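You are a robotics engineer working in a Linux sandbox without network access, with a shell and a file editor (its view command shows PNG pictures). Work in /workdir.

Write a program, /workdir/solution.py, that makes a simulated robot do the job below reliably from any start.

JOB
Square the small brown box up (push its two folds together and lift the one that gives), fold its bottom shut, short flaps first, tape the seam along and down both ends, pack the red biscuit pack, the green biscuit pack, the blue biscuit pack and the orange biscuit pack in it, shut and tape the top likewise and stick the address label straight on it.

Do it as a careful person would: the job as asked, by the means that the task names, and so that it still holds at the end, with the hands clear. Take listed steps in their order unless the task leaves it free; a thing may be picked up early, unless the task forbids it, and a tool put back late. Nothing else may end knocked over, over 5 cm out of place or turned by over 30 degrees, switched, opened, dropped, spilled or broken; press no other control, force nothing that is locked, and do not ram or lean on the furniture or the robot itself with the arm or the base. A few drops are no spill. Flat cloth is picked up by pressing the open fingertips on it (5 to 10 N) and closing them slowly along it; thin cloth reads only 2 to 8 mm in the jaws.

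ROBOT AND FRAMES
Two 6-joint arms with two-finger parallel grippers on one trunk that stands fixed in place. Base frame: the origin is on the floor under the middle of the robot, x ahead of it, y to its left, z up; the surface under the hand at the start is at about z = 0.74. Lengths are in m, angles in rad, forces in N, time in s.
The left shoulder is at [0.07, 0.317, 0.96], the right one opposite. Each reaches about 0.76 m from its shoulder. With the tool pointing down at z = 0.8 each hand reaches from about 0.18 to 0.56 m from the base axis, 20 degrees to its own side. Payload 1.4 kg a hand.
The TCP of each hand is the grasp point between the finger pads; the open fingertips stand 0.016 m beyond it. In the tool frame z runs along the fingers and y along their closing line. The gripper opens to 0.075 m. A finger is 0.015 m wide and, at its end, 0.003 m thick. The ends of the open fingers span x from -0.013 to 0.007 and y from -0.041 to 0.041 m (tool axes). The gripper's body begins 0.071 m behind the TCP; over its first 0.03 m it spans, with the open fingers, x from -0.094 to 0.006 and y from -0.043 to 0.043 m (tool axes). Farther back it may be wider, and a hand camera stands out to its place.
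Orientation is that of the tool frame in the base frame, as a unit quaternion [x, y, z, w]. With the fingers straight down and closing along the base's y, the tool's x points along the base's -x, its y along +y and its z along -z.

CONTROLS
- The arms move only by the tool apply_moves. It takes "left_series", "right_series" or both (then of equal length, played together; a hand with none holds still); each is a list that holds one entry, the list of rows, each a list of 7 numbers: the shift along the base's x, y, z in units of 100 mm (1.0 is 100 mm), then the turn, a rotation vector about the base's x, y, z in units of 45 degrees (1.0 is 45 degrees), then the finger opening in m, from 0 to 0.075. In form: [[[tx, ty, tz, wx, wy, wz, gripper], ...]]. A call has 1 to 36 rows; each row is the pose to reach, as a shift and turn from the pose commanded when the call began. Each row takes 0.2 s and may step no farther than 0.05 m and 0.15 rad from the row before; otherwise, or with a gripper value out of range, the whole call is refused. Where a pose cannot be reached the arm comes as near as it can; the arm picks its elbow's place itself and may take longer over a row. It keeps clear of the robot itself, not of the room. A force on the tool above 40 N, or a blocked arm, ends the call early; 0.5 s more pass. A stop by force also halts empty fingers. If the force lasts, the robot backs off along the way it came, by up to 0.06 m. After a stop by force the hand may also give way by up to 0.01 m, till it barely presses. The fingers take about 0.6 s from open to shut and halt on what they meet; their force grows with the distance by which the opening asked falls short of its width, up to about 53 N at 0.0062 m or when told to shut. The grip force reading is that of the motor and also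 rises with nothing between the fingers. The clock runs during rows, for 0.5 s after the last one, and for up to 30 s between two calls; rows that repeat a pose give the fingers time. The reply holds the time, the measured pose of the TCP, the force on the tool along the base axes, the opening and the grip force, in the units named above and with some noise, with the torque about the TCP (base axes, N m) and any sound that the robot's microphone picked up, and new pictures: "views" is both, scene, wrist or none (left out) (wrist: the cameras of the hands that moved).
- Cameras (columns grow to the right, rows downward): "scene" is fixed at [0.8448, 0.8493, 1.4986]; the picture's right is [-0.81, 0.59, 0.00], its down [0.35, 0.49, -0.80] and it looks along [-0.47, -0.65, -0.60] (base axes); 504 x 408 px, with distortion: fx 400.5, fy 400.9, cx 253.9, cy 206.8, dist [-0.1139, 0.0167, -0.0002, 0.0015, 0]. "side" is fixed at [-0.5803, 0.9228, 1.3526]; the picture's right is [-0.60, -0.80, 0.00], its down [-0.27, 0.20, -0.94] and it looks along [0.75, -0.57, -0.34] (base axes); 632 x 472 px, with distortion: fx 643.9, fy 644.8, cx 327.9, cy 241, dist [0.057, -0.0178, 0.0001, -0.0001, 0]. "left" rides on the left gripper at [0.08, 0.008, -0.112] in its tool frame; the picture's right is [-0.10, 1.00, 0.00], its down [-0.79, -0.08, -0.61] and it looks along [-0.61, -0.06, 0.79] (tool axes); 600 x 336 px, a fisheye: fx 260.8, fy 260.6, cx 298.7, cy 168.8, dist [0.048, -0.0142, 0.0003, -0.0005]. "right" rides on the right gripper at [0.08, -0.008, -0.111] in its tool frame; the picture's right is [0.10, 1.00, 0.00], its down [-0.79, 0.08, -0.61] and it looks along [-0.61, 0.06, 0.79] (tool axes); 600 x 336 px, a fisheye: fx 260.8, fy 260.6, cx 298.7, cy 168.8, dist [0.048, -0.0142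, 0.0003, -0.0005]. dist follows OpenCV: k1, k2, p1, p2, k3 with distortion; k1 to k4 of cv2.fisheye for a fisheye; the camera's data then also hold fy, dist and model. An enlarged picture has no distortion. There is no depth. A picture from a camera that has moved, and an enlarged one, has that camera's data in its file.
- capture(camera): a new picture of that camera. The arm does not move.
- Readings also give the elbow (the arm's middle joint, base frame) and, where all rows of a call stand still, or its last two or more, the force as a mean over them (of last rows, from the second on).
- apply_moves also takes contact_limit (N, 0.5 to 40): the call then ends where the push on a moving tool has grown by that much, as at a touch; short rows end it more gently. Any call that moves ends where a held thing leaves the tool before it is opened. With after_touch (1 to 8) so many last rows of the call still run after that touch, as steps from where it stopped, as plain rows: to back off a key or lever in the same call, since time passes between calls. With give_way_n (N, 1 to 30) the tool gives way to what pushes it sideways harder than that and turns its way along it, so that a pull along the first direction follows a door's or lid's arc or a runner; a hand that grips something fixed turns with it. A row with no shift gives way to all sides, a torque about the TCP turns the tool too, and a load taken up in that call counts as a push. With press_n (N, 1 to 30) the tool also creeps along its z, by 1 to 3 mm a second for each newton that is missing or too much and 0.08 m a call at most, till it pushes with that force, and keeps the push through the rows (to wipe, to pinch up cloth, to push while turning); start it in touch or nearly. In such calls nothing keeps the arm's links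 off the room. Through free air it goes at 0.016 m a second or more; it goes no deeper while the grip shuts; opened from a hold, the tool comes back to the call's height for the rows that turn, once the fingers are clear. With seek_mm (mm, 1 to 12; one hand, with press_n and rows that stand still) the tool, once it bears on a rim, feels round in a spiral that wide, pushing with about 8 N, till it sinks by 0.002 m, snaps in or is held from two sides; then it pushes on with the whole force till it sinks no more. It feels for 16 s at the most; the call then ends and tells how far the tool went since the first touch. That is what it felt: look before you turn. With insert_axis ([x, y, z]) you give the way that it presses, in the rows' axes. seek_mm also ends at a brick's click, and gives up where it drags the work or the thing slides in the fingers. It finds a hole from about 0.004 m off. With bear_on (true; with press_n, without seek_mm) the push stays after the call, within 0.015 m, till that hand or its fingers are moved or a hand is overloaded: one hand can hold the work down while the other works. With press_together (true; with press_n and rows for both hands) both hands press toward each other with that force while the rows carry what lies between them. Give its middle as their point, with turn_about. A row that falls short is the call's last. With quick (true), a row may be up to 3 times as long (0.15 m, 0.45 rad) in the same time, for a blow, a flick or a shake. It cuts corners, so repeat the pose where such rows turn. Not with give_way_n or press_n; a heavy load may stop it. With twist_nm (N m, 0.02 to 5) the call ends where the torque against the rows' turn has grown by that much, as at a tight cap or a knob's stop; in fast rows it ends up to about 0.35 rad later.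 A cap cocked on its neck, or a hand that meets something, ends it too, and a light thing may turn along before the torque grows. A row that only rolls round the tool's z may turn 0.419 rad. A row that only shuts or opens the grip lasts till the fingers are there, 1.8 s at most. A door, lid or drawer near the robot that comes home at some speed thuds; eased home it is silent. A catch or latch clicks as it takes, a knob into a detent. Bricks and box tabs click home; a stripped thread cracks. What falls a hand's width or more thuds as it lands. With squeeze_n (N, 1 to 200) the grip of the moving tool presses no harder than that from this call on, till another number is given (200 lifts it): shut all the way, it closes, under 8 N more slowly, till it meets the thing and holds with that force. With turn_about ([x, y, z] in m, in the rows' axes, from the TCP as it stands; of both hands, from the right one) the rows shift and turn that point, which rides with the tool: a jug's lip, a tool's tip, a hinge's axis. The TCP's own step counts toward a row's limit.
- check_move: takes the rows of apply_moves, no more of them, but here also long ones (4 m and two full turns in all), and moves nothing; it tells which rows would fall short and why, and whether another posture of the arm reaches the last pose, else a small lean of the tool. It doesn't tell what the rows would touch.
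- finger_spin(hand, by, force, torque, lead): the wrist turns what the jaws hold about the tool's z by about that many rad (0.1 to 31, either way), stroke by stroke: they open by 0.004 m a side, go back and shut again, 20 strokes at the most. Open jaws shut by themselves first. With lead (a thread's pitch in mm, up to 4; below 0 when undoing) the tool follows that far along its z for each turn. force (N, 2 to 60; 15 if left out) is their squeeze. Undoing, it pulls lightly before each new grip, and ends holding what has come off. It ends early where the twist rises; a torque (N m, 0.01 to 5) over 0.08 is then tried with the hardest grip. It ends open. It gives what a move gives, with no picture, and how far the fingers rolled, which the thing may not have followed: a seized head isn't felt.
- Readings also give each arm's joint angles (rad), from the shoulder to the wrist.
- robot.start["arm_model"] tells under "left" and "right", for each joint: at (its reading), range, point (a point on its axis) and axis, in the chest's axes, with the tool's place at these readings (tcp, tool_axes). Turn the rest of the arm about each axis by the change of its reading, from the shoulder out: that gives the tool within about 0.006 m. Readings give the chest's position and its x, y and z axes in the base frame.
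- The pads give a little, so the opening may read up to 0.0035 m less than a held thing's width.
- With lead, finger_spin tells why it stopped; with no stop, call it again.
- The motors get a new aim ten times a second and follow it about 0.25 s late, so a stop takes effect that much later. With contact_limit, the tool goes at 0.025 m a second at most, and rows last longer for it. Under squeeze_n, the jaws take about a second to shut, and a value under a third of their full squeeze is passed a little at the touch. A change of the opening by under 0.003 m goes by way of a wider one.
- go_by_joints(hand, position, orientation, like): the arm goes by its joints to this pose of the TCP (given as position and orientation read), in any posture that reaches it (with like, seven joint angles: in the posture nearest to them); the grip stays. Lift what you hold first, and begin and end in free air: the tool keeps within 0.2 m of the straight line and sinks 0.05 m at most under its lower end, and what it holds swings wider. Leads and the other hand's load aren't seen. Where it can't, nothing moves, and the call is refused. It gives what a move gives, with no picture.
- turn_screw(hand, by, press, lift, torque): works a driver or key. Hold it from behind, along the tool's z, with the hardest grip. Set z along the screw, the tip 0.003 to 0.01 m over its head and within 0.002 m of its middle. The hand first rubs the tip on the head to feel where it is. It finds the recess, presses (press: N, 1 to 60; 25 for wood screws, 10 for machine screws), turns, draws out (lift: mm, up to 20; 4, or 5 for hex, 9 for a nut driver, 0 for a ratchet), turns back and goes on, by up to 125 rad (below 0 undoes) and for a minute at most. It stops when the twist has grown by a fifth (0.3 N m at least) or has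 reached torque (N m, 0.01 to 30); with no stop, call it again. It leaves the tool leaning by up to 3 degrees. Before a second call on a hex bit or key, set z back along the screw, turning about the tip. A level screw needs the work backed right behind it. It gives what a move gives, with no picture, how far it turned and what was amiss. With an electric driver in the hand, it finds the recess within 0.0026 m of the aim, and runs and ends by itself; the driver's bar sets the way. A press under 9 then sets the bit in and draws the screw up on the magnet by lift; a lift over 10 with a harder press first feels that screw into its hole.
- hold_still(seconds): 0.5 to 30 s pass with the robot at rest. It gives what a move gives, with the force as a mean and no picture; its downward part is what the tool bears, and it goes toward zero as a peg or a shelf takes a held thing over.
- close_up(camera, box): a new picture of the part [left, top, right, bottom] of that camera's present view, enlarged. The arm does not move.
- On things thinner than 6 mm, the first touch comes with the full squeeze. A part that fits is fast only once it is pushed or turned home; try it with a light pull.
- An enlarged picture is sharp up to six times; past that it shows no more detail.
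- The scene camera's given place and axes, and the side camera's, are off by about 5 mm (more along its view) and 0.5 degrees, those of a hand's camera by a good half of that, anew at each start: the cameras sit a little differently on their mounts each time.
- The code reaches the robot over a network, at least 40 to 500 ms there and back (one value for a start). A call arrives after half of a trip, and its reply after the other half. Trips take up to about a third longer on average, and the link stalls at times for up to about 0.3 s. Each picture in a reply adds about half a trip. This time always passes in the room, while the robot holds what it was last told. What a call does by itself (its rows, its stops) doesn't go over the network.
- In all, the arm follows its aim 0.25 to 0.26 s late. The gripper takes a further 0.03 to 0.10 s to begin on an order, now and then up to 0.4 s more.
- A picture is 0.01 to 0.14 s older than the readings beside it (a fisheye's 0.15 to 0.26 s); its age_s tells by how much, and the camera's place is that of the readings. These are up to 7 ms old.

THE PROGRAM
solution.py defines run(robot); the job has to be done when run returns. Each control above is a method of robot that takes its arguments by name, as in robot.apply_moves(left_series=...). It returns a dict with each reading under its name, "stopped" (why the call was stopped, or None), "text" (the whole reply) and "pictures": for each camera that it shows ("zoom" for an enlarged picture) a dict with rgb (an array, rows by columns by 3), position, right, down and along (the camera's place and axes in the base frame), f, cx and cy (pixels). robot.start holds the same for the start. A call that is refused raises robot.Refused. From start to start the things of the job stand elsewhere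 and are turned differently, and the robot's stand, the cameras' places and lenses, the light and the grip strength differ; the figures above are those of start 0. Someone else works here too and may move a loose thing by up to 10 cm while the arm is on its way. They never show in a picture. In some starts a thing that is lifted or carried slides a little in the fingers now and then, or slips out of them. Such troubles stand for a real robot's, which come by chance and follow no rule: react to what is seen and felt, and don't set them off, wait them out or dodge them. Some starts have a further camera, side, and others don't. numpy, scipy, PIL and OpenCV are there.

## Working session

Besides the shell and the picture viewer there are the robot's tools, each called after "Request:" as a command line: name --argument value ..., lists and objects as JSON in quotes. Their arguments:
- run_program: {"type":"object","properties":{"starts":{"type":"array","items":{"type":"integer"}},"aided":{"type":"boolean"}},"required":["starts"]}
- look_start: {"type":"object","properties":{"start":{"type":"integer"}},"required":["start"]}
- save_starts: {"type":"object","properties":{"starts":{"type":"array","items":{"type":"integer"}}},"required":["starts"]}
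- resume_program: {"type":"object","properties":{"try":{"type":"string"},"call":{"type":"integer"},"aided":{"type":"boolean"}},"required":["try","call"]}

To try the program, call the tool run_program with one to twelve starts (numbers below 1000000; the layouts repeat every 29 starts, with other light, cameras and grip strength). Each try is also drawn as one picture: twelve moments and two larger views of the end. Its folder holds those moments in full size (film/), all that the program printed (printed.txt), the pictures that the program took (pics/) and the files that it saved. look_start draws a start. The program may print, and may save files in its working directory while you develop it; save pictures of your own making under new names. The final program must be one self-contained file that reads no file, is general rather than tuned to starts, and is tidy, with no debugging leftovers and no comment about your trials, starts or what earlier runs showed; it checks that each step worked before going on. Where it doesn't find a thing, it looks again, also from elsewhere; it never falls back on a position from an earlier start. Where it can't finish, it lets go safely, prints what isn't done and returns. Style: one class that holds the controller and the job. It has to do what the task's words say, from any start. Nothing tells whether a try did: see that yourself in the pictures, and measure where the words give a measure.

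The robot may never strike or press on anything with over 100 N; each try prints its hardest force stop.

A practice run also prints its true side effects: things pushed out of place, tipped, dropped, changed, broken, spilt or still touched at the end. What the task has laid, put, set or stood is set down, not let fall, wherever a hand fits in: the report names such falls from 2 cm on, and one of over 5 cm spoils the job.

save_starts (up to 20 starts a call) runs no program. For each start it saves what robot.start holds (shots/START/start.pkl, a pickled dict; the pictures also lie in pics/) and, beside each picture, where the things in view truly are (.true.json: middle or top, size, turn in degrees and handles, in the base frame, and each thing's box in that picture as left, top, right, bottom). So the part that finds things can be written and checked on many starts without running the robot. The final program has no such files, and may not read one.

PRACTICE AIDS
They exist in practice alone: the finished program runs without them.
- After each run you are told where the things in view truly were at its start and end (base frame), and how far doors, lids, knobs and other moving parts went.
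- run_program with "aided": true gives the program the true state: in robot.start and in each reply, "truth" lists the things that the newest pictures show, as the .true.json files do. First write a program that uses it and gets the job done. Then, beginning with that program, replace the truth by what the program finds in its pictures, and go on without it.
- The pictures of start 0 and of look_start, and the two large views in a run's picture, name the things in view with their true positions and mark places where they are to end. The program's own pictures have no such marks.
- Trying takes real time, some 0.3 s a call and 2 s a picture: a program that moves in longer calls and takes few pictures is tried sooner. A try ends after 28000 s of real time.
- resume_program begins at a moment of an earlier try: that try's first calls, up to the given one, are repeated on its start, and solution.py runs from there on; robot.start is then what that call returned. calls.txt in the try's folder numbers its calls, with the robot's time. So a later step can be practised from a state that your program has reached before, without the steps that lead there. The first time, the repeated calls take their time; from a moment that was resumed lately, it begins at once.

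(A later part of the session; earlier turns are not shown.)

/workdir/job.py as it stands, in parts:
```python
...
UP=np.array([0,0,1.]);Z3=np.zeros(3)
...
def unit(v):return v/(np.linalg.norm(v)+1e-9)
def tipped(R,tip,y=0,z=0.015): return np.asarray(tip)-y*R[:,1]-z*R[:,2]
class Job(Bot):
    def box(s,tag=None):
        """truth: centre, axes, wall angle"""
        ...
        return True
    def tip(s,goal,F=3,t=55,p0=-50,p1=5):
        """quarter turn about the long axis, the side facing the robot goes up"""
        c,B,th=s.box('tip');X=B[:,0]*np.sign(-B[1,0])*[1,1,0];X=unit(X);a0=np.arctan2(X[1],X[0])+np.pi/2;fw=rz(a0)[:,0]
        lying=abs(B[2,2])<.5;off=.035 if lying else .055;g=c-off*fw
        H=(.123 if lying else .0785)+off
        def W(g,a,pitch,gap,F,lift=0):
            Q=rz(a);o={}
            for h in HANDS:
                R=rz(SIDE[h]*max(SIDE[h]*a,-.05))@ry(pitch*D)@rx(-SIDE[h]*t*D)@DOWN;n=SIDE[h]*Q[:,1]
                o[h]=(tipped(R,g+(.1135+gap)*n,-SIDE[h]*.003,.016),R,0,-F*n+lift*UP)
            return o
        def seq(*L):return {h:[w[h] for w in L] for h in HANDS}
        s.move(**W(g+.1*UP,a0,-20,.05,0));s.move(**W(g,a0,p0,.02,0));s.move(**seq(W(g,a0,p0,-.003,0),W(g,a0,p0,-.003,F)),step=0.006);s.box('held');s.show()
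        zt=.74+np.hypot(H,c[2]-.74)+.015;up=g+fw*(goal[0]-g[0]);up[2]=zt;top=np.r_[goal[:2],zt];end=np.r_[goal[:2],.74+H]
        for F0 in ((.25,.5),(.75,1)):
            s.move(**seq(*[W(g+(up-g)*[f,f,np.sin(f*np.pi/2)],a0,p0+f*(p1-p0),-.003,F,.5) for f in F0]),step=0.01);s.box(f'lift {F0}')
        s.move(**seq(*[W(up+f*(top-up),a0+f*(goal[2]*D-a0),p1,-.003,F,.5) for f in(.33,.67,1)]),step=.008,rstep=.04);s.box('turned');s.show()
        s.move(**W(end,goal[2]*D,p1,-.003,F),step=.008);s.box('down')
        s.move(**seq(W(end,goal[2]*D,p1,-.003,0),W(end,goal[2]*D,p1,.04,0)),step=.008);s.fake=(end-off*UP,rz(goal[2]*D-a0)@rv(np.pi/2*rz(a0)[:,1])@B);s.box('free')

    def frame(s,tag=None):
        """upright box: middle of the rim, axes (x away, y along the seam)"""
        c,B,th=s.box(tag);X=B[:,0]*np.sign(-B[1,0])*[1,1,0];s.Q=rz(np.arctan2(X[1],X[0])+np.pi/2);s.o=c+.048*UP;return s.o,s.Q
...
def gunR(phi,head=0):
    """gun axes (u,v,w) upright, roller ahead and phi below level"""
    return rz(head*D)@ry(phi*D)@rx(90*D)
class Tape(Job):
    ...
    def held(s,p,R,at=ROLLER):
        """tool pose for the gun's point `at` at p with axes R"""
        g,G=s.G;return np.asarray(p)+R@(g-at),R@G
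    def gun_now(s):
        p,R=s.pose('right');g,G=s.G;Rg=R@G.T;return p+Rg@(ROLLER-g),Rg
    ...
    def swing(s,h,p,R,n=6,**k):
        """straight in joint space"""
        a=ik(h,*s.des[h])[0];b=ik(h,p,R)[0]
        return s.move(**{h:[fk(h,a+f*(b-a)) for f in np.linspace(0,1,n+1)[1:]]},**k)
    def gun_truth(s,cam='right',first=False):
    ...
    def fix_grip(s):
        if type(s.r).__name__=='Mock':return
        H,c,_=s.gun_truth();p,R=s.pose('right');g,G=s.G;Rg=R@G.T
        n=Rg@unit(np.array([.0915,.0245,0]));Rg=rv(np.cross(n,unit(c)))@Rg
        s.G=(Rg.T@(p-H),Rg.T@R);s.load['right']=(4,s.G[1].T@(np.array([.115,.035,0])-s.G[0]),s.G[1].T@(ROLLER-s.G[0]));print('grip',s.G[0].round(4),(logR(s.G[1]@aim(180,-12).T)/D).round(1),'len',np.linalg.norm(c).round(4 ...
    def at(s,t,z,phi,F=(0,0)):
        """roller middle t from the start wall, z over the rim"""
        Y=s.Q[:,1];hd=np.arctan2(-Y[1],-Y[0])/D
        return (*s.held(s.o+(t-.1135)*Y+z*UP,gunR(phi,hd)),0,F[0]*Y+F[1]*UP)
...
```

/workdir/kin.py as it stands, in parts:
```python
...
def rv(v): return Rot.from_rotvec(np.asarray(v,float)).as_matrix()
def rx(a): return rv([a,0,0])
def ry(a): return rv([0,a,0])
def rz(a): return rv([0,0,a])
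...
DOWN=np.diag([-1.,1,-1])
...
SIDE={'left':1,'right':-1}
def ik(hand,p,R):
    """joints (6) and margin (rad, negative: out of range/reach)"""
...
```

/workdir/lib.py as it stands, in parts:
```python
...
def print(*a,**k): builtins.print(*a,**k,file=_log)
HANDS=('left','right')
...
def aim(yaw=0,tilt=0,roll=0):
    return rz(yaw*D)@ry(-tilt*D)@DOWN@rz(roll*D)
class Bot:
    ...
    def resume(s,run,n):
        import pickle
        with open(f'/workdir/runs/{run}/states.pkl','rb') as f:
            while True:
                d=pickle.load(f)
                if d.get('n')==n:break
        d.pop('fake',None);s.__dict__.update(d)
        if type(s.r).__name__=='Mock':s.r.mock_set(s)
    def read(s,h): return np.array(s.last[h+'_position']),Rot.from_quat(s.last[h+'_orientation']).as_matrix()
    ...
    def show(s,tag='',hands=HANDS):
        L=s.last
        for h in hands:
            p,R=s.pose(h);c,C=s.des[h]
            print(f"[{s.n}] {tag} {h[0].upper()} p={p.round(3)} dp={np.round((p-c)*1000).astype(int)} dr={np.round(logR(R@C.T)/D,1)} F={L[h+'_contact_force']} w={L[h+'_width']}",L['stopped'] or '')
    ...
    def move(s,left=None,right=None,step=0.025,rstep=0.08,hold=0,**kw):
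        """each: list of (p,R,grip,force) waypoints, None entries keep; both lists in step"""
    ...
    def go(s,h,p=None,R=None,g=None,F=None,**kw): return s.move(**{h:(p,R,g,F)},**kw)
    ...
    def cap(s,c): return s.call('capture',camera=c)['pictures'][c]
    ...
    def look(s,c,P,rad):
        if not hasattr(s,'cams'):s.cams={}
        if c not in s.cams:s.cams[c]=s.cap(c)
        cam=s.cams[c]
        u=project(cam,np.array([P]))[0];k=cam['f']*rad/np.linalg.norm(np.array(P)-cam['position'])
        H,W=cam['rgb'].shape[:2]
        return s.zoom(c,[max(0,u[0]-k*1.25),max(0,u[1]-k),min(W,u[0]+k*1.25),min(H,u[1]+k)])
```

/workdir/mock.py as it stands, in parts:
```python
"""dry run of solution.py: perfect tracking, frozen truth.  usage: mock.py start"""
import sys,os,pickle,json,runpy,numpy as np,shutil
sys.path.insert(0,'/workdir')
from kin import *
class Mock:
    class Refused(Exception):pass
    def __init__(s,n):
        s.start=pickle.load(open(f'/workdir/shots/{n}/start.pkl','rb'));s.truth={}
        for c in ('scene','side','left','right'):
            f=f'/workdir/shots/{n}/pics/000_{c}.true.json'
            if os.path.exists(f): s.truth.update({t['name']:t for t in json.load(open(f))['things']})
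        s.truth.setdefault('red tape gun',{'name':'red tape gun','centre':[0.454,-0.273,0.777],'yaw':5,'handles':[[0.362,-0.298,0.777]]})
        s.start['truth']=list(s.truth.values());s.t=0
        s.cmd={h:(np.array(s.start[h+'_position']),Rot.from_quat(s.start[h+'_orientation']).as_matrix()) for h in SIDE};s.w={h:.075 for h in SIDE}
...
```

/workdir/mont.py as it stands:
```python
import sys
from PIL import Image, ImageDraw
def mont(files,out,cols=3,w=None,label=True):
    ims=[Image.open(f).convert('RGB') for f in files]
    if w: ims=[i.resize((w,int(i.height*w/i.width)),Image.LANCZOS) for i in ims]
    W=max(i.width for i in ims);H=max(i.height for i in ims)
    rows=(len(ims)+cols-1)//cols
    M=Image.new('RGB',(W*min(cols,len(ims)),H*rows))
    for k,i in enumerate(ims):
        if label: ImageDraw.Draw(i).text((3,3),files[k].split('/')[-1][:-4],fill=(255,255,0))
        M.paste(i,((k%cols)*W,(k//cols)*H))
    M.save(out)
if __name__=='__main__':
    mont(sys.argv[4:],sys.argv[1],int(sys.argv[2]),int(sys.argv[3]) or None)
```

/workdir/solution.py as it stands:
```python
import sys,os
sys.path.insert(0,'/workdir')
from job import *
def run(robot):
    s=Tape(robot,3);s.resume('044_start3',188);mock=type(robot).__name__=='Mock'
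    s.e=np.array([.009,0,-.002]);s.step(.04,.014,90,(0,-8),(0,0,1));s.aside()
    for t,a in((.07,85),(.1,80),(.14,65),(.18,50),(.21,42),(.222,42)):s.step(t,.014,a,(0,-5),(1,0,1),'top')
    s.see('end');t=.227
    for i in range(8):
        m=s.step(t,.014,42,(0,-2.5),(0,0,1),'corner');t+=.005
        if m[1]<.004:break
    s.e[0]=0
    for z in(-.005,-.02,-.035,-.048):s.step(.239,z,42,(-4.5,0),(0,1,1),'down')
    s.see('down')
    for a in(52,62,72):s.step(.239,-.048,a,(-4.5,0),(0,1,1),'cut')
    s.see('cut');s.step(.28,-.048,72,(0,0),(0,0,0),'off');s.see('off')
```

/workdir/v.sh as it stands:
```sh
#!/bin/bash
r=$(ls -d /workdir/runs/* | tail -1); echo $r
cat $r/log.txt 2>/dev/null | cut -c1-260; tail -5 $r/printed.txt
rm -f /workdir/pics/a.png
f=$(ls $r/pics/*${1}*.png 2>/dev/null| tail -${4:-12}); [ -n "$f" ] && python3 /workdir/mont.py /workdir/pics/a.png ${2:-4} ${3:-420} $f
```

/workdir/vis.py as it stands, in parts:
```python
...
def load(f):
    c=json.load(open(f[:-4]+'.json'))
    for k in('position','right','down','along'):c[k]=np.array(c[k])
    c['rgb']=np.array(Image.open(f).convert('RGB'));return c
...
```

Request:
resume_program --try "044_start3" --call 188 --aided true

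```text
start 3: the program ran to its end; ended at 291 s after 37 calls; force stops 0; side effects: tape gun is still touched; order carton back bottom is still touched; picture: runs/045_start3/film.png
truly, at the start (base frame, m): small brown box middle [0.419, 0.136, 0.742], turned -91.0 degrees; red biscuit pack middle [0.389, 0.399, 0.767], turned 106.0 degrees; small brown box inside top [0.376, 0.136, 0.818], turned -91.0 degrees; green biscuit pack middle [0.478, 0.433, 0.767], turned 109.0 degrees; blue biscuit pack middle [0.338, 0.533, 0.767], turned 112.0 degrees; orange biscuit pack middle [0.427, 0.567, 0.767], turned 115.0 degrees; address label middle [0.5, -0.435, 0.823], turned -90.0 degrees; small brown box back bottom flap middle [0.331, -0.014, 0.751], turned to 0.0 degrees (shut 90.0, open 0.0); small brown box front bottom flap middle [0.332, 0.136, 0.742], turned to 0.1 degrees (shut 90.0, open 0.0); small brown box left bottom flap middle [0.336, 0.171, 0.748], turned to 0.0 degrees (shut 90.0, open 0.0); small brown box back wall middle [0.417, -0.014, 0.751], turned to 178.0 degrees (shut 90.0, open 0.0); small brown box left wall middle [0.419, 0.171, 0.748], turned to 2.0 degrees (shut 90.0, open 0.0); small brown box back top flap middle [0.504, -0.015, 0.751], turned to 0.0 degrees (shut 90.0, open 0.0); small brown box front top flap middle [0.505, 0.135, 0.742], turned to 0.1 degrees (shut 90.0, open 0.0); small brown box left top flap middle [0.501, 0.17, 0.748], turned to 0.0 degrees (shut 90.0, open 0.0); pack board middle [0.408, 0.483, 0.744], turned 21.0 degrees
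truly, at the end (base frame, m): small brown box middle [0.416, -0.034, 0.864], turned -27.0 degrees; red biscuit pack middle [0.389, 0.399, 0.767], turned 106.0 degrees; small brown box inside top [0.452, 0.034, 0.906], turned -27.0 degrees; green biscuit pack middle [0.478, 0.433, 0.767], turned 109.0 degrees; blue biscuit pack middle [0.338, 0.533, 0.767], turned 112.0 degrees; orange biscuit pack middle [0.427, 0.567, 0.767], turned 115.0 degrees; address label middle [0.5, -0.435, 0.823], turned -90.0 degrees; small brown box back bottom flap middle [0.466, 0.07, 0.912], turned to 90.3 degrees (shut 90.0, open 0.0); small brown box back wall middle [0.484, 0.104, 0.864], turned to 88.6 degrees (shut 90.0, open 0.0); red tape gun middle [0.288, 0.107, 1.0], turned -28.0 degrees; small brown box left bottom flap middle [0.385, 0.069, 0.908], turned to 90.0 degrees (shut 90.0, open 0.0); small brown box right bottom flap middle [0.515, 0.0, 0.908], turned to 90.0 degrees (shut 90.0, open 0.0); small brown box front bottom flap middle [0.434, 0.0, 0.912], turned to 90.2 degrees (shut 90.0, open 0.0); small brown box left wall middle [0.351, 0.086, 0.864], turned to 91.4 degrees (shut 90.0, open 0.0); small brown box right wall middle [0.549, -0.016, 0.864], turned to 91.4 degrees (shut 90.0, open 0.0); small brown box back top flap middle [0.484, 0.104, 0.778], turned to -0.5 degrees (shut 90.0, open 0.0)
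truly, parts that move: small brown box back bottom flap turns from 90 (shut) to 0 (open) degrees: 0 at the start, 0 to 90.3 on the way, 90.3 at the end; small brown box front bottom flap turns from 90 (shut) to 0 (open) degrees: 0.1 at the start, 0.1 to 90.3 on the way, 90.2 at the end; small brown box left bottom flap turns from 90 (shut) to 0 (open) degrees: 0 at the start, 0 to 90 on the way, 90 at the end; small brown box back wall turns from 90 (shut) to 0 (open) degrees: 178 at the start, 88.6 to 178 on the way, 88.6 at the end; small brown box left wall turns from 90 (shut) to 0 (open) degrees: 2 at the start, 2 to 91.4 on the way, 91.4 at the end; small brown box back top flap turns from 90 (shut) to 0 (open) degrees: 0 at the start, -0.5 to 1.3 on the way, -0.5 at the end; small brown box front top flap turns from 90 (shut) to 0 (open) degrees: 0.1 at the start, 0.1 to 0.1 on the way, 0.1 at the end; small brown box left top flap turns from 90 (shut) to 0 (open) degrees: 0 at the start, 0 to 1.1 on the way, 1.1 at the end
```

```bash
cd /workdir && ./v.sh "zoom" 3 520 9 | cut -c1-150
```

```text
/workdir/runs/045_start3
[189]  want 40 14 90 (0, -8) got [37. 16.  1.] e [ 9.  0. -3.]
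[192] left up: c=[0.45  0.037 0.864] X=[ 0.89 -0.46 -0.  ] Z=[0. 0. 1.] th=91.4 Bb=90 Bt=1 Fb=90 Lb=90 Rb=90
[192]  L p=[0.462 0.133 0.964] dp=[ 2  3 -2] dr=[ 0.4 -0.4  0.2] F=[-11.7, -0.2, -3.3] w=0.0009 
[192]  R p=[ 0.532 -0.007  1.117] dp=[ 6 -3  2] dr=[-0.  -1.8 -1.8] F=[6.9, 2.1, 6.0] w=0.0219 
[197] aside: c=[0.45  0.036 0.864] X=[ 0.89 -0.46 -0.  ] Z=[-0. -0.  1.] th=91.4 Bb=90 Bt=0 Fb=90 Lb=90 Rb=90
[197]  L p=[0.476 0.102 0.924] dp=[-1  3 -1] dr=[0.6 0.8 0.8] F=[-0.2, 3.0, 13.8] w=0.0004 
[197]  R p=[ 0.531 -0.007  1.118] dp=[ 5 -3  3] dr=[ 0.1 -1.8 -1.8] F=[6.7, 1.7, 5.7] w=0.0219 
  TEXT ['heard: rip']
[198] top want 70 14 85 (0, -5) got [64. 18.  1.] e [13.  0. -4.]
  TEXT ['heard: rip']
[199] top want 100 14 80 (0, -5) got [100.  17.  -3.] e [13.  0. -2.]
  TEXT ['heard: rip, rip']
[200] top want 140 14 65 (0, -5) got [143.  18.  -1.] e [11.  0. -1.]
  TEXT ['heard: rip, rip']
[201] top want 180 14 50 (0, -5) got [182.  16.  -3.] e [10.  0.  1.]
  TEXT ['heard: rip, rip']
[202] top want 210 14 42 (0, -5) got [210.  16.  -3.] e [10.  0.  4.]
[203] top want 222 14 42 (0, -5) got [224.  15.  -2.] e [8. 0. 5.]
[204] end: c=[0.449 0.035 0.864] X=[ 0.89 -0.46 -0.  ] Z=[-0. -0.  1.] th=91.3 Bb=90 Bt=-0 Fb=90 Lb=90 Rb=90
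[208] corner want 227 14 42 (0, -2.5) got [242. -20. -14.] e [ 8.  0. 15.]
[209] down want 239 -5 42 (-4.5, 0) got [234. -10.   6.] e [ 0.  3. 11.]
  TEXT ['heard: rip']
[210] down want 239 -20 42 (-4.5, 0) got [234. -18.   6.] e [0. 2. 7.]
[211] down want 239 -35 42 (-4.5, 0) got [235. -36.   2.] e [0. 3. 5.]
  TEXT ['heard: rip']
[212] down want 239 -48 42 (-4.5, 0) got [235. -48.   0.] e [0. 2. 5.]
[213] down: c=[0.449 0.035 0.864] X=[ 0.89 -0.46 -0.  ] Z=[0. 0. 1.] th=91.3 Bb=90 Bt=-0 Fb=90 Lb=90 Rb=90
[216] cut want 239 -48 52 (-4.5, 0) got [233. -47.   1.] e [0. 1. 5.]
  TEXT ['heard: snap']
[217] cut want 239 -48 62 (-4.5, 0) got [235. -44.   3.] e [ 0. -1.  2.]
[218] cut want 239 -48 72 (-4.5, 0) got [239. -38.  10.] e [ 0. -8. -5.]
[219] cut: c=[0.45  0.035 0.864] X=[ 0.89 -0.46 -0.  ] Z=[-0. -0.  1.] th=91.4 Bb=90 Bt=-0 Fb=90 Lb=90 Rb=90
[222] off want 280 -48 72 (0, 0) got [280. -53.  -2.] e [ 0. -8. -5.]
[223] off: c=[0.45  0.035 0.864] X=[ 0.89 -0.46 -0.  ] Z=[-0. -0.  1.] th=91.4 Bb=90 Bt=-0 Fb=90 Lb=90 Rb=90
```

View /workdir/pics/a.png

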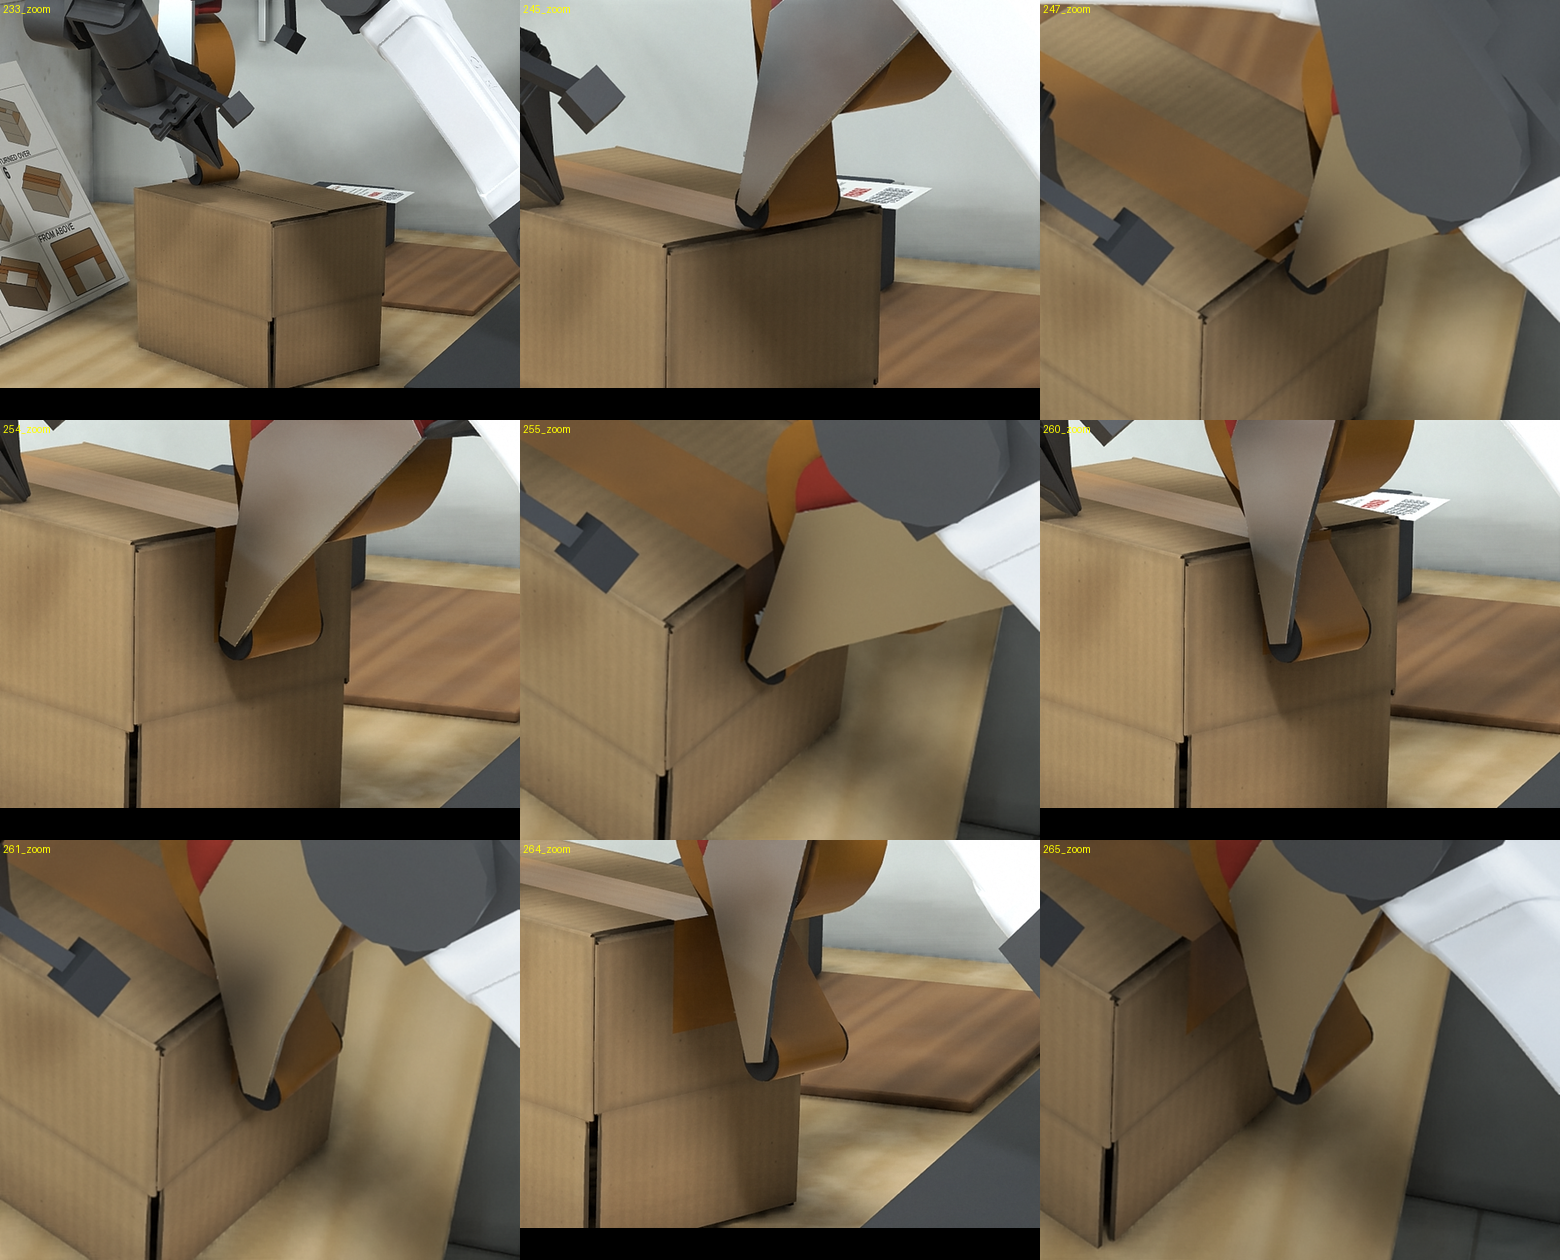

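```bash
cd /workdir && cp solution.py stroke045.py
python3 - <<'E'
s=open('job.py').read()
s=s.replace("""    def tip(s,goal,F=3,t=55,p0=-50,p1=5):""","""    def spin(s,goal,yaw):
        \"\"\"turn the shut box on the table with a fingertip of each hand\"\"\"
        o,Q=s.frame('spin');b=np.arctan2(Q[1,0],Q[0,0]);a=yaw*D-b;d=np.r_[goal-o[:2],0]
        def W(f,z,F=0):
            w={}
            for h in HANDS:
                r=rz(b+a*f)@[SIDE[h]*.045,SIDE[h]*.075,0];R=rz(a*(f-.5)*.5)@ry(-20*D)@rx(-SIDE[h]*25*D)@DOWN
                w[h]=(tipped(R,o+f*d+r+z*UP),R,0,F*(unit(d+np.cross(a*UP,r))-1.5*UP))
            return w
        s.move(**W(0,.04));s.move(**W(0,0),step=.012)
        s.move(**{h:[W(f,0,1)[h] for f in np.linspace(0,1,7)] for h in HANDS},step=.01,rstep=.05);s.show('slid')
        s.move(**W(1,.04));s.fake=(o+d-.048*UP,rz(a)@s.B[1]);s.box('spun')
    def tip(s,goal,F=3,t=55,p0=-50,p1=5,H=None):""")
s=s.replace("        H=(.123 if lying else .0785)+off\n","        H=(H or(.123 if lying else .0785))+off\n")
s+='''    def park_gun(s):
        H,Rg=s.park;Y=s.Q[:,1];P,R=s.gun_now()
        s.move(right=[s.at(.27,.05,72),s.at(.15,.06,80)[:1]+s.held(s.o-.15*s.Q[:,0]+.06*UP,gunR(80,-35))[1:]]);s.go('right',*s.held([.5,-.22,.93],gunR(80,-45)))
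        s.go('left',s.des['left'][0]+.05*UP+.03*s.Q[:,0],F=Z3)
        s.swing('right',*s.held(H+.1*UP,Rg,Z3),n=8);s.fix_grip();s.move(right=[s.held(H+z*UP,Rg,Z3) for z in(.03,0)],step=.015)
        s.load['right']=None;s.go('right',hold=1);s.go('right',g=.05,hold=2);s.go('right',s.des['right'][0]+.07*UP);s.show('parked',['right'])
        print(s.gun_truth())
'''
s=s.replace("s.move(right=[s.at(.27,.05,72),s.at(.15,.06,80)[:1]+s.held(s.o-.15*s.Q[:,0]+.06*UP,gunR(80,-35))[1:]]);s.go('right',*s.held([.5,-.22,.93],gunR(80,-45)))","s.move(right=[s.at(.27,.045,72),s.held([.46,-.2,.95],gunR(80,-45))])")
open('job.py','w').write(s)
open('solution.py','w').write('''import sys,os
sys.path.insert(0,'/workdir')
from job import *
def run(robot):
    s=Tape(robot,3);s.resume('045_start3',223)
    s.park_gun()
    L=np.array([.5,-.435,.823])
    s.swing('right',L+[-.1,0,.08],aim(0,30),rstep=.14);s.cap('right');s.go('right',L+[-.1,.09,.05],aim(-30,55));s.cap('right');s.look('scene',L,.07);s.look('side',L,.07)
    s.spin((.42,.03),0)
    s.tip([.42,.03,0]);s.look('scene',s.B[0],.25)
    s.tip([.40,.03,0],H=.052);s.look('scene',s.B[0],.25)
''')
E
python3 mock.py 3
```

```text
mock ok, time 64
```

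```bash
cd /workdir && python3 - <<'E'
s=open('job.py').read()
s=s.replace("p1=5,H=None):","p1=5,H=None,off=None,low=0):").replace("off=.035 if lying else .055;g=c-off*fw","off=off or(.035 if lying else .055);g=c-off*fw-low*UP")
open('job.py','w').write(s)
s=open('solution.py').read()
s=s.replace("s.tip([.42,.03,0])","s.tip([.42,.03,0],low=.015)").replace("H=.052)","H=.052,off=.05)")
open('solution.py','w').write(s)
E
python3 mock.py 3
```

```text
mock ok, time 65
```

Request:
resume_program --try "045_start3" --call 223 --aided true

```text
start 3: the program ran to its end; ended at 337 s after 29 calls; force stops 0; side effects: none; picture: runs/046_start3/film.png
truly, at the start (base frame, m): small brown box middle [0.419, 0.136, 0.742], turned -91.0 degrees; red biscuit pack middle [0.389, 0.399, 0.767], turned 106.0 degrees; small brown box inside top [0.376, 0.136, 0.818], turned -91.0 degrees; green biscuit pack middle [0.478, 0.433, 0.767], turned 109.0 degrees; blue biscuit pack middle [0.338, 0.533, 0.767], turned 112.0 degrees; orange biscuit pack middle [0.427, 0.567, 0.767], turned 115.0 degrees; address label middle [0.5, -0.435, 0.823], turned -90.0 degrees; small brown box back bottom flap middle [0.331, -0.014, 0.751], turned to 0.0 degrees (shut 90.0, open 0.0); small brown box front bottom flap middle [0.332, 0.136, 0.742], turned to 0.1 degrees (shut 90.0, open 0.0); small brown box left bottom flap middle [0.336, 0.171, 0.748], turned to 0.0 degrees (shut 90.0, open 0.0); small brown box back wall middle [0.417, -0.014, 0.751], turned to 178.0 degrees (shut 90.0, open 0.0); small brown box left wall middle [0.419, 0.171, 0.748], turned to 2.0 degrees (shut 90.0, open 0.0); small brown box back top flap middle [0.504, -0.015, 0.751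], turned to 0.0 degrees (shut 90.0, open 0.0); small brown box front top flap middle [0.505, 0.135, 0.742], turned to 0.1 degrees (shut 90.0, open 0.0); small brown box left top flap middle [0.501, 0.17, 0.748], turned to 0.0 degrees (shut 90.0, open 0.0); pack board middle [0.408, 0.483, 0.744], turned 21.0 degrees
truly, at the end (base frame, m): small brown box middle [0.364, -0.008, 0.864], turned -67.0 degrees; red biscuit pack middle [0.389, 0.399, 0.767], turned 106.0 degrees; small brown box inside top [0.435, 0.022, 0.906], turned -67.0 degrees; green biscuit pack middle [0.478, 0.433, 0.767], turned 109.0 degrees; blue biscuit pack middle [0.338, 0.533, 0.767], turned 112.0 degrees; orange biscuit pack middle [0.427, 0.567, 0.767], turned 115.0 degrees; address label middle [0.5, -0.435, 0.823], turned -90.0 degrees; small brown box right wall middle [0.478, -0.08, 0.864], turned to 91.3 degrees (shut 90.0, open 0.0); small brown box left wall middle [0.392, 0.127, 0.864], turned to 91.3 degrees (shut 90.0, open 0.0); small brown box right bottom flap middle [0.462, -0.045, 0.908], turned to 89.9 degrees (shut 90.0, open 0.0); small brown box left bottom flap middle [0.407, 0.092, 0.908], turned to 89.9 degrees (shut 90.0, open 0.0); small brown box right top flap middle [0.477, -0.08, 0.782], turned to 0.0 degrees (shut 90.0, open 0.0); small brown box left top flap middle [0.392, 0.126, 0.782], turned to 1.1 degrees (shut 90.0, open 0.0); small brown box front bottom flap middle [0.4, 0.007, 0.912], turned to 90.2 degrees (shut 90.0, open 0.0); small brown box front top flap middle [0.365, -0.008, 0.778], turned to 0.7 degrees (shut 90.0, open 0.0); small brown box back bottom flap middle [0.47, 0.04, 0.912], turned to 90.2 degrees (shut 90.0, open 0.0)
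truly, parts that move: small brown box back bottom flap turns from 90 (shut) to 0 (open) degrees: 0 at the start, 0 to 90.3 on the way, 90.2 at the end; small brown box front bottom flap turns from 90 (shut) to 0 (open) degrees: 0.1 at the start, 0.1 to 90.3 on the way, 90.2 at the end; small brown box left bottom flap turns from 90 (shut) to 0 (open) degrees: 0 at the start, 0 to 90 on the way, 89.9 at the end; small brown box back wall turns from 90 (shut) to 0 (open) degrees: 178 at the start, 88.6 to 178 on the way, 88.7 at the end; small brown box left wall turns from 90 (shut) to 0 (open) degrees: 2 at the start, 2 to 91.4 on the way, 91.3 at the end; small brown box back top flap turns from 90 (shut) to 0 (open) degrees: 0 at the start, -0.6 to 1.3 on the way, 0.6 at the end; small brown box front top flap turns from 90 (shut) to 0 (open) degrees: 0.1 at the start, 0.1 to 0.7 on the way, 0.7 at the end; small brown box left top flap turns from 90 (shut) to 0 (open) degrees: 0 at the start, 0 to 1.1 on the way, 1.1 at the end
```

```bash
cd /workdir && ./v.sh "" 3 600 0 | cut -c1-170;  r=runs/046_start3/pics; python3 mont.py pics/a.png 2 780 $(ls $r/*right.png | tail -2) $(ls $r/*zoom.png | head -2)
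```

```text
/workdir/runs/046_start3
grip [ 0.0407  0.0132 -0.0071] [-0.1  0.3  4.8] len 0.0951
[232] parked R p=[ 0.372 -0.382  0.839] dp=[ 4 -4 -1] dr=[-0.8 -0.6 -1. ] F=[-0.6, 0.3, -2.1] w=0.05 
(array([ 0.376, -0.42 ,  0.777]), array([0.002, 0.095, 0.   ]), array([[ 0.2789, -0.9603,  0.    ],
       [ 0.9603,  0.2789,  0.    ],
       [ 0.    ,  0.    ,  1.    ]]))
[242] spin: c=[0.451 0.037 0.864] X=[ 0.89 -0.46  0.  ] Z=[-0. -0.  1.] th=91.4 Bb=90 Fb=90 Lb=90 Rb=90
[245] slid L p=[0.458 0.11  0.93 ] dp=[-4 -3  6] dr=[-1.1  0.8 -0.2] F=[-8.5, 3.1, -0.5] w=0.0008 
[245] slid R p=[ 0.38  -0.047  0.934] dp=[12  3  9] dr=[ 1.7 -3.2 -0.6] F=[6.9, 1.2, 4.6] w=0.0 
[247] spun: c=[0.435 0.023 0.864] X=[ 0.38 -0.92 -0.  ] Z=[ 0. -0.  1.] th=91.3 Bb=90 Fb=90 Ft=1 Lb=90 Lt=1 Rb=90
[248] tip: c=[0.435 0.023 0.864] X=[ 0.38 -0.92 -0.  ] Z=[ 0. -0.  1.] th=91.3 Bb=90 Fb=90 Ft=1 Lb=90 Lt=1 Rb=90
  !! margin left -0.017 [ 18.   7. 176. -70.  68.  26.] row 6/7 [0.32 0.14 0.85]
  TEXT ["left hand out of reach, approached as far as the arm can: row 6 (row 6: the arm would meet the robot's body; short by 0.013 m and 0.07 rad)"]
[250] STOP L p=[0.317 0.147 0.875] dp=[0 0 0] dr=[0. 0. 0.] F=[0.7, 2.2, 3.0] w=0.0009 
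[250] STOP R p=[ 0.423 -0.142  0.864] dp=[0 0 0] dr=[0. 0. 0.] F=[0.3, -2.3, 3.1] w=0.0 
```

View /workdir/pics/a.png

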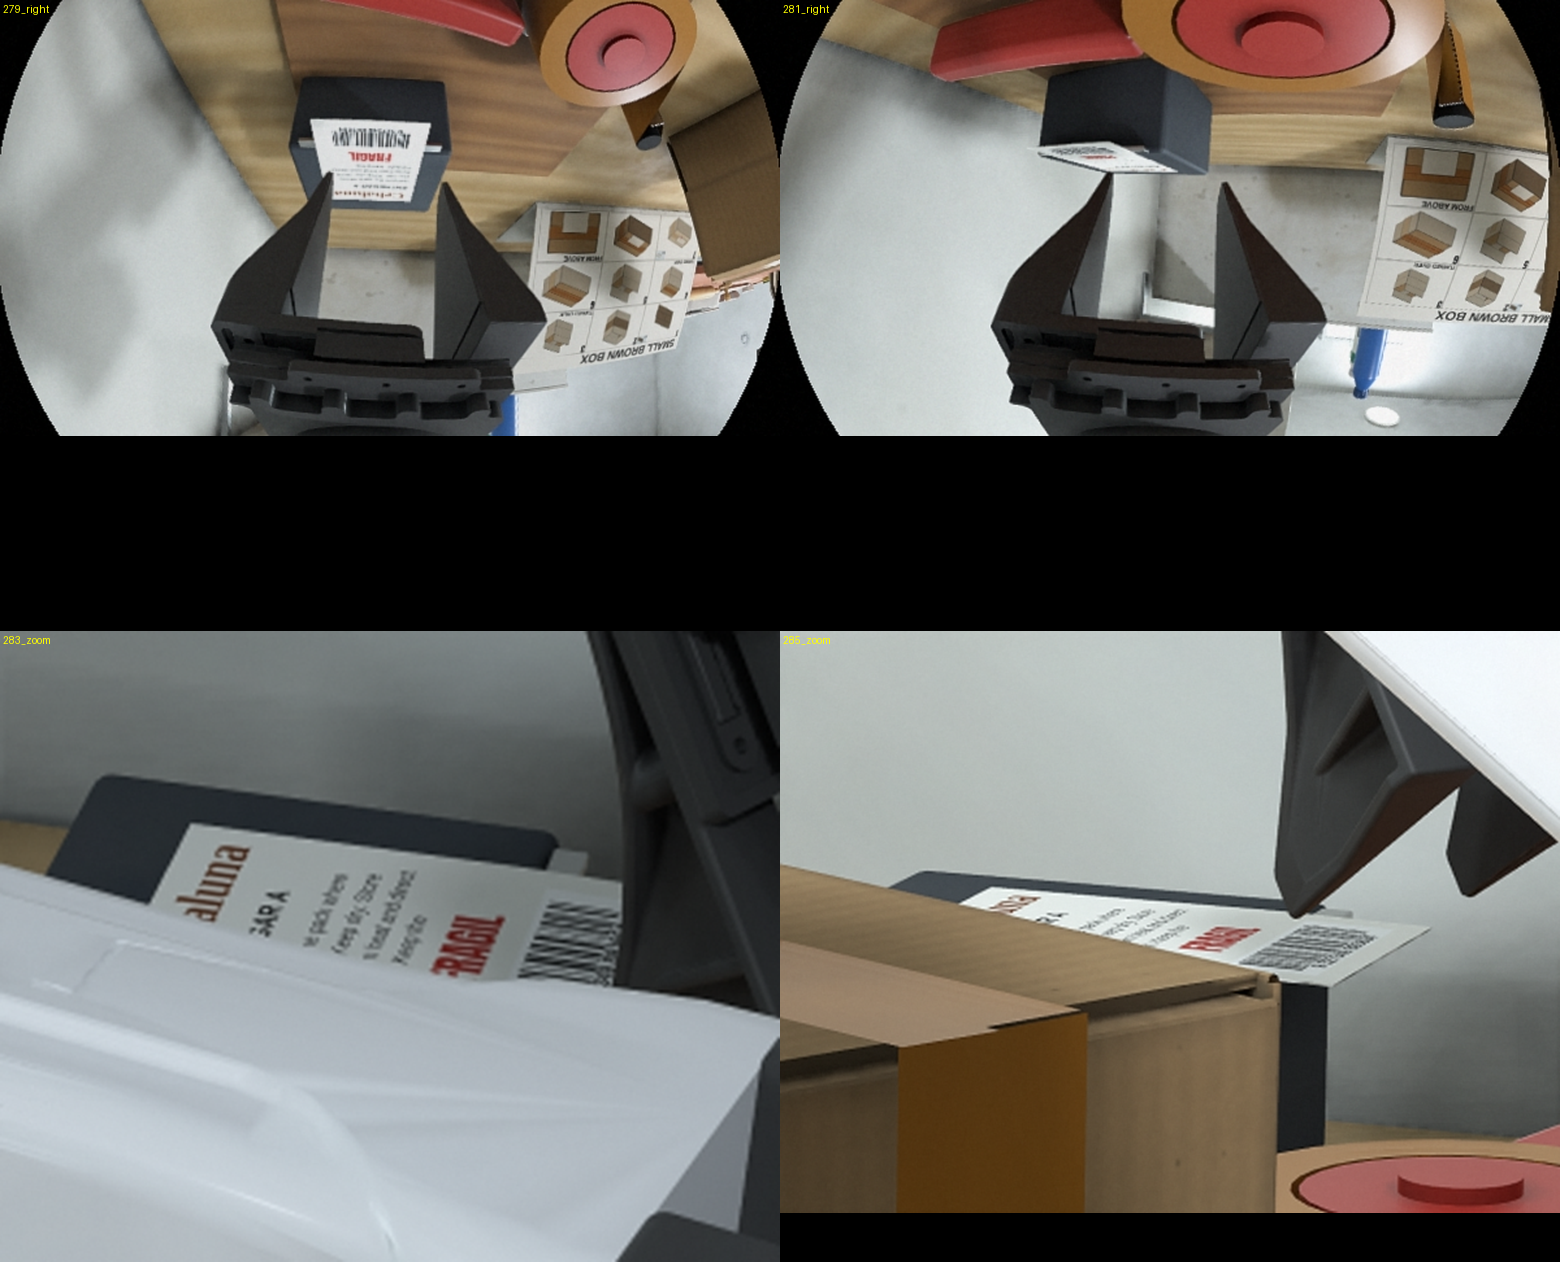

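```bash
cd /workdir; python3 - <<'E'
import json,glob
ks=set()
for f in glob.glob('shots/*/pics/*.true.json'):
    d=json.load(open(f));ks|=set(d)
    for t in d['things']: ks|={t['name'].split()[-1]+':'+k for k in t}
print(sorted(ks))
d=json.load(open('shots/3/pics/000_scene.true.json'))
for t in d['things']:
    if 'label' in t['name'] or 'red' in t['name'] or 'inside' in t['name']:print(t)
from kin import *
import numpy as np
def aim(yaw=0,tilt=0,roll=0): return rz(yaw*D)@ry(-tilt*D)@DOWN@rz(roll*D)
for r in(.25,.3,.35,.4,.45,.5):
    print(r,[min([t for t in range(-60,70) if ik('left',[.06+r,.3,z],aim(0,t)@rz(50*D))[1]>.04],default=None) for z in(.78,.82,.86,.9,.94,.98,1.02)])
E
```

```text
['board:box', 'board:centre', 'board:foot_top_z', 'board:name', 'board:size', 'board:tilt', 'board:yaw', 'box:box', 'box:centre', 'box:foot_top_z', 'box:name', 'box:size', 'box:tilt', 'box:yaw', 'feeder:box', 'feeder:centre', 'feeder:foot_top_z', 'feeder:name', 'feeder:size', 'feeder:tilt', 'feeder:yaw', 'flap:axis', 'flap:box', 'flap:centre', 'flap:handles', 'flap:moves', 'flap:name', 'flap:now', 'flap:pivot', 'flap:shut_open', 'gun:box', 'gun:centre', 'gun:foot_top_z', 'gun:handles', 'gun:name', 'gun:size', 'gun:tilt', 'gun:yaw', 'inside:name', 'inside:size', 'inside:top', 'inside:yaw', 'label:box', 'label:centre', 'label:foot_top_z', 'label:name', 'label:size', 'label:tilt', 'label:yaw', 'pack:box', 'pack:centre', 'pack:foot_top_z', 'pack:name', 'pack:size', 'pack:tilt', 'pack:yaw', 'things', 'time_s', 'wall:axis', 'wall:box', 'wall:centre', 'wall:moves', 'wall:name', 'wall:now', 'wall:pivot', 'wall:shut_open']
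{'name': 'red biscuit pack', 'centre': [0.389, 0.399, 0.767], 'size': [0.098, 0.05, 0.038], 'yaw': 106.0, 'tilt': 0, 'foot_top_z': [0.748, 0.786], 'box': [230, 265, 248, 302]}
{'name': 'small brown box inside', 'top': [0.376, 0.136, 0.818], 'size': [0.208, 0.138], 'yaw': -91.0}
{'name': 'address label', 'centre': [0.5, -0.435, 0.823], 'size': [0.076, 0.114, 0.0], 'yaw': -90.0, 'tilt': 0, 'foot_top_z': [0.822, 0.824], 'box': [254, 110, 265, 119]}
0.25 [-49, -44, -38, -30, -21, -11, -1]
0.3 [-39, -35, -30, -23, -16, -8, 1]
0.35 [-30, -27, -22, -17, -10, -3, 4]
0.4 [-21, -18, -14, -10, -4, 2, 8]
0.45 [-12, -9, -6, -2, 3, 8, 14]
0.5 [1, 2, 5, 8, 12, 17, 22]
```

```bash
cd /workdir && python3 - <<'E'
s=open('job.py').read()
s+='''    def easy(s,h,p,R):
        """R leaned outward as far as the wrist needs"""
        q=ik(h,p,R)[0];ax=rz(-SIDE[h]*q[0])[:,1]
        for a in np.arange(0,45,1.5):
            E=rv(-a*D*ax)@R
            if ik(h,p,E)[1]>.05:return E
        return R
    def pack(s,name,sx,sy):
        s.cap('scene')
        if name not in s.T:s.cap('side')
        t=s.T[name];c=np.array(t['centre']);G=aim(-90,-15 if sy>0 else 3);g=np.array([0,-.03 if sy>0 else .039,.014])
        P=max((rz((t['yaw']+k)*D) for k in(-90,90)),key=lambda P:ik('left',c+P@g,P@G)[1]);p,R=c+P@g,P@G
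        E=lambda p,R:(p,s.easy('left',p,R))
        s.grip['left']=.072;s.swing('left',*E(p+.12*UP,R),rstep=.14);s.move(left=[E(p+.04*UP,R),(p,R)],step=.015,hold=1)
        s.go('left',g=0,hold=5,squeeze_n=20);s.show('grip',['left']);s.load['left']=(.9,G.T@-g)
        o,Q=s.frame(name);lean=-15 if sx>0 else 5;T=Q@ry(lean*D);low=.019*np.cos(lean*D)+.025*abs(np.sin(lean*D))
        def at(x,y,z,T=T):return E(o*[1,1,0]+Q@[x,y,z]+T@g,T@G)
        x=.035 if sx>0 else -.021;y=.063 if sy>0 else -.049;y0=.05 if sy>0 else -.042
        s.move(left=[E(p+.04*UP,R),E(p*[1,1,0]+.98*UP,R)]);s.swing('left',*at(0,y0,.97,Q),rstep=.12)
        s.move(left=[at(0,y0,.92,Q),at(.4*x,y0,.85),at(x,y0,.82),at(x,y,.80)],step=.015);s.show('in',['left'])
        s.move(left=at(x,y,.747+low+.002),step=.01,hold=1);s.show('set',['left']);s.load['left']=None
        s.go('left',g=.059,hold=2);s.move(left=[at(x,y,.81),at(0,y0,.86,Q),at(0,y0,.95,Q)],step=.015)
        o,Q=s.frame('packed');s.cap('left');t=s.T.get(name)
        if t:print('   ',(Q.T@(t['centre']-o*[1,1,0])*1000).round(),t['yaw'],t['tilt'])
'''
open('job.py','w').write(s)
open('solution.py','w').write('''import sys,os
sys.path.insert(0,'/workdir')
from job import *
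def run(robot):
    s=Tape(robot,3);s.resume('046_start3',247)
    s.spin((.43,.04),-5)
    s.tip([.43,.04,0],low=.015);s.look('scene',s.B[0],.25)
    s.tip([.40,.04,0],H=.052,off=.05);s.look('scene',s.B[0],.25)
    s.move(left=(s.des['left'][0]+.14*UP,),right=(s.des['right'][0]+.12*UP,));s.swing('right',[.35,-.25,.95],aim(0,15))
    for n,a,b in(('red',1,1),('green',1,-1),('blue',-1,1),('orange',-1,-1)):s.pack(n+' biscuit pack',a,b)
''')
E
python3 mock.py 3
```

```text
mock ok, time 153
```

Request:
resume_program --try "046_start3" --call 247 --aided true

```text
start 3: the program ran to its end; ended at 506 s after 98 calls; force stops 0; side effects: none; picture: runs/047_start3/film.png
truly, at the start (base frame, m): small brown box middle [0.419, 0.136, 0.742], turned -91.0 degrees; red biscuit pack middle [0.389, 0.399, 0.767], turned 106.0 degrees; small brown box inside top [0.376, 0.136, 0.818], turned -91.0 degrees; green biscuit pack middle [0.478, 0.433, 0.767], turned 109.0 degrees; blue biscuit pack middle [0.338, 0.533, 0.767], turned 112.0 degrees; orange biscuit pack middle [0.427, 0.567, 0.767], turned 115.0 degrees; address label middle [0.5, -0.435, 0.823], turned -90.0 degrees; small brown box back bottom flap middle [0.331, -0.014, 0.751], turned to 0.0 degrees (shut 90.0, open 0.0); small brown box front bottom flap middle [0.332, 0.136, 0.742], turned to 0.1 degrees (shut 90.0, open 0.0); small brown box left bottom flap middle [0.336, 0.171, 0.748], turned to 0.0 degrees (shut 90.0, open 0.0); small brown box back wall middle [0.417, -0.014, 0.751], turned to 178.0 degrees (shut 90.0, open 0.0); small brown box left wall middle [0.419, 0.171, 0.748], turned to 2.0 degrees (shut 90.0, open 0.0); small brown box back top flap middle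 [0.504, -0.015, 0.751], turned to 0.0 degrees (shut 90.0, open 0.0); small brown box front top flap middle [0.505, 0.135, 0.742], turned to 0.1 degrees (shut 90.0, open 0.0); small brown box left top flap middle [0.501, 0.17, 0.748], turned to 0.0 degrees (shut 90.0, open 0.0); pack board middle [0.408, 0.483, 0.744], turned 21.0 degrees
truly, at the end (base frame, m): small brown box middle [0.492, 0.036, 0.79], turned -91.0 degrees; red biscuit pack middle [0.461, 0.088, 0.766], turned -93.0 degrees; small brown box inside top [0.416, 0.038, 0.748], turned -91.0 degrees; green biscuit pack middle [0.453, -0.014, 0.766], turned 90.0 degrees; blue biscuit pack middle [0.405, 0.075, 0.766], turned -92.0 degrees; orange biscuit pack middle [0.395, -0.017, 0.784], turned -93.0 degrees; address label middle [0.5, -0.435, 0.823], turned -90.0 degrees; small brown box front top flap middle [0.493, 0.036, 0.876], turned to -0.8 degrees (shut 90.0, open 0.0); small brown box back top flap middle [0.339, 0.043, 0.876], turned to 0.9 degrees (shut 90.0, open 0.0); small brown box right top flap middle [0.413, -0.073, 0.872], turned to -0.7 degrees (shut 90.0, open 0.0); small brown box left top flap middle [0.418, 0.151, 0.872], turned to 1.4 degrees (shut 90.0, open 0.0); red tape gun middle [0.378, -0.325, 0.777], turned 78.0 degrees; small brown box back wall middle [0.339, 0.043, 0.79], turned to 88.7 degrees (shut 90.0, open 0.0); small brown box right wall middle [0.413, -0.072, 0.79], turned to 91.3 degrees (shut 90.0, open 0.0); small brown box left wall middle [0.418, 0.151, 0.79], turned to 91.3 degrees (shut 90.0, open 0.0); small brown box front bottom flap middle [0.454, 0.037, 0.742], turned to 90.0 degrees (shut 90.0, open 0.0)
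truly, parts that move: small brown box back bottom flap turns from 90 (shut) to 0 (open) degrees: 0 at the start, 0 to 90.3 on the way, 90 at the end; small brown box front bottom flap turns from 90 (shut) to 0 (open) degrees: 0.1 at the start, 0.1 to 90.2 on the way, 90 at the end; small brown box left bottom flap turns from 90 (shut) to 0 (open) degrees: 0 at the start, 0 to 90 on the way, 89.7 at the end; small brown box back wall turns from 90 (shut) to 0 (open) degrees: 178 at the start, 88.6 to 178 on the way, 88.7 at the end; small brown box left wall turns from 90 (shut) to 0 (open) degrees: 2 at the start, 2 to 91.4 on the way, 91.3 at the end; small brown box back top flap turns from 90 (shut) to 0 (open) degrees: 0 at the start, -0.6 to 3.8 on the way, 0.9 at the end; small brown box front top flap turns from 90 (shut) to 0 (open) degrees: 0.1 at the start, -0.9 to 0.8 on the way, -0.8 at the end; small brown box left top flap turns from 90 (shut) to 0 (open) degrees: 0 at the start, 0 to 3.7 on the way, 1.4 at the end
```

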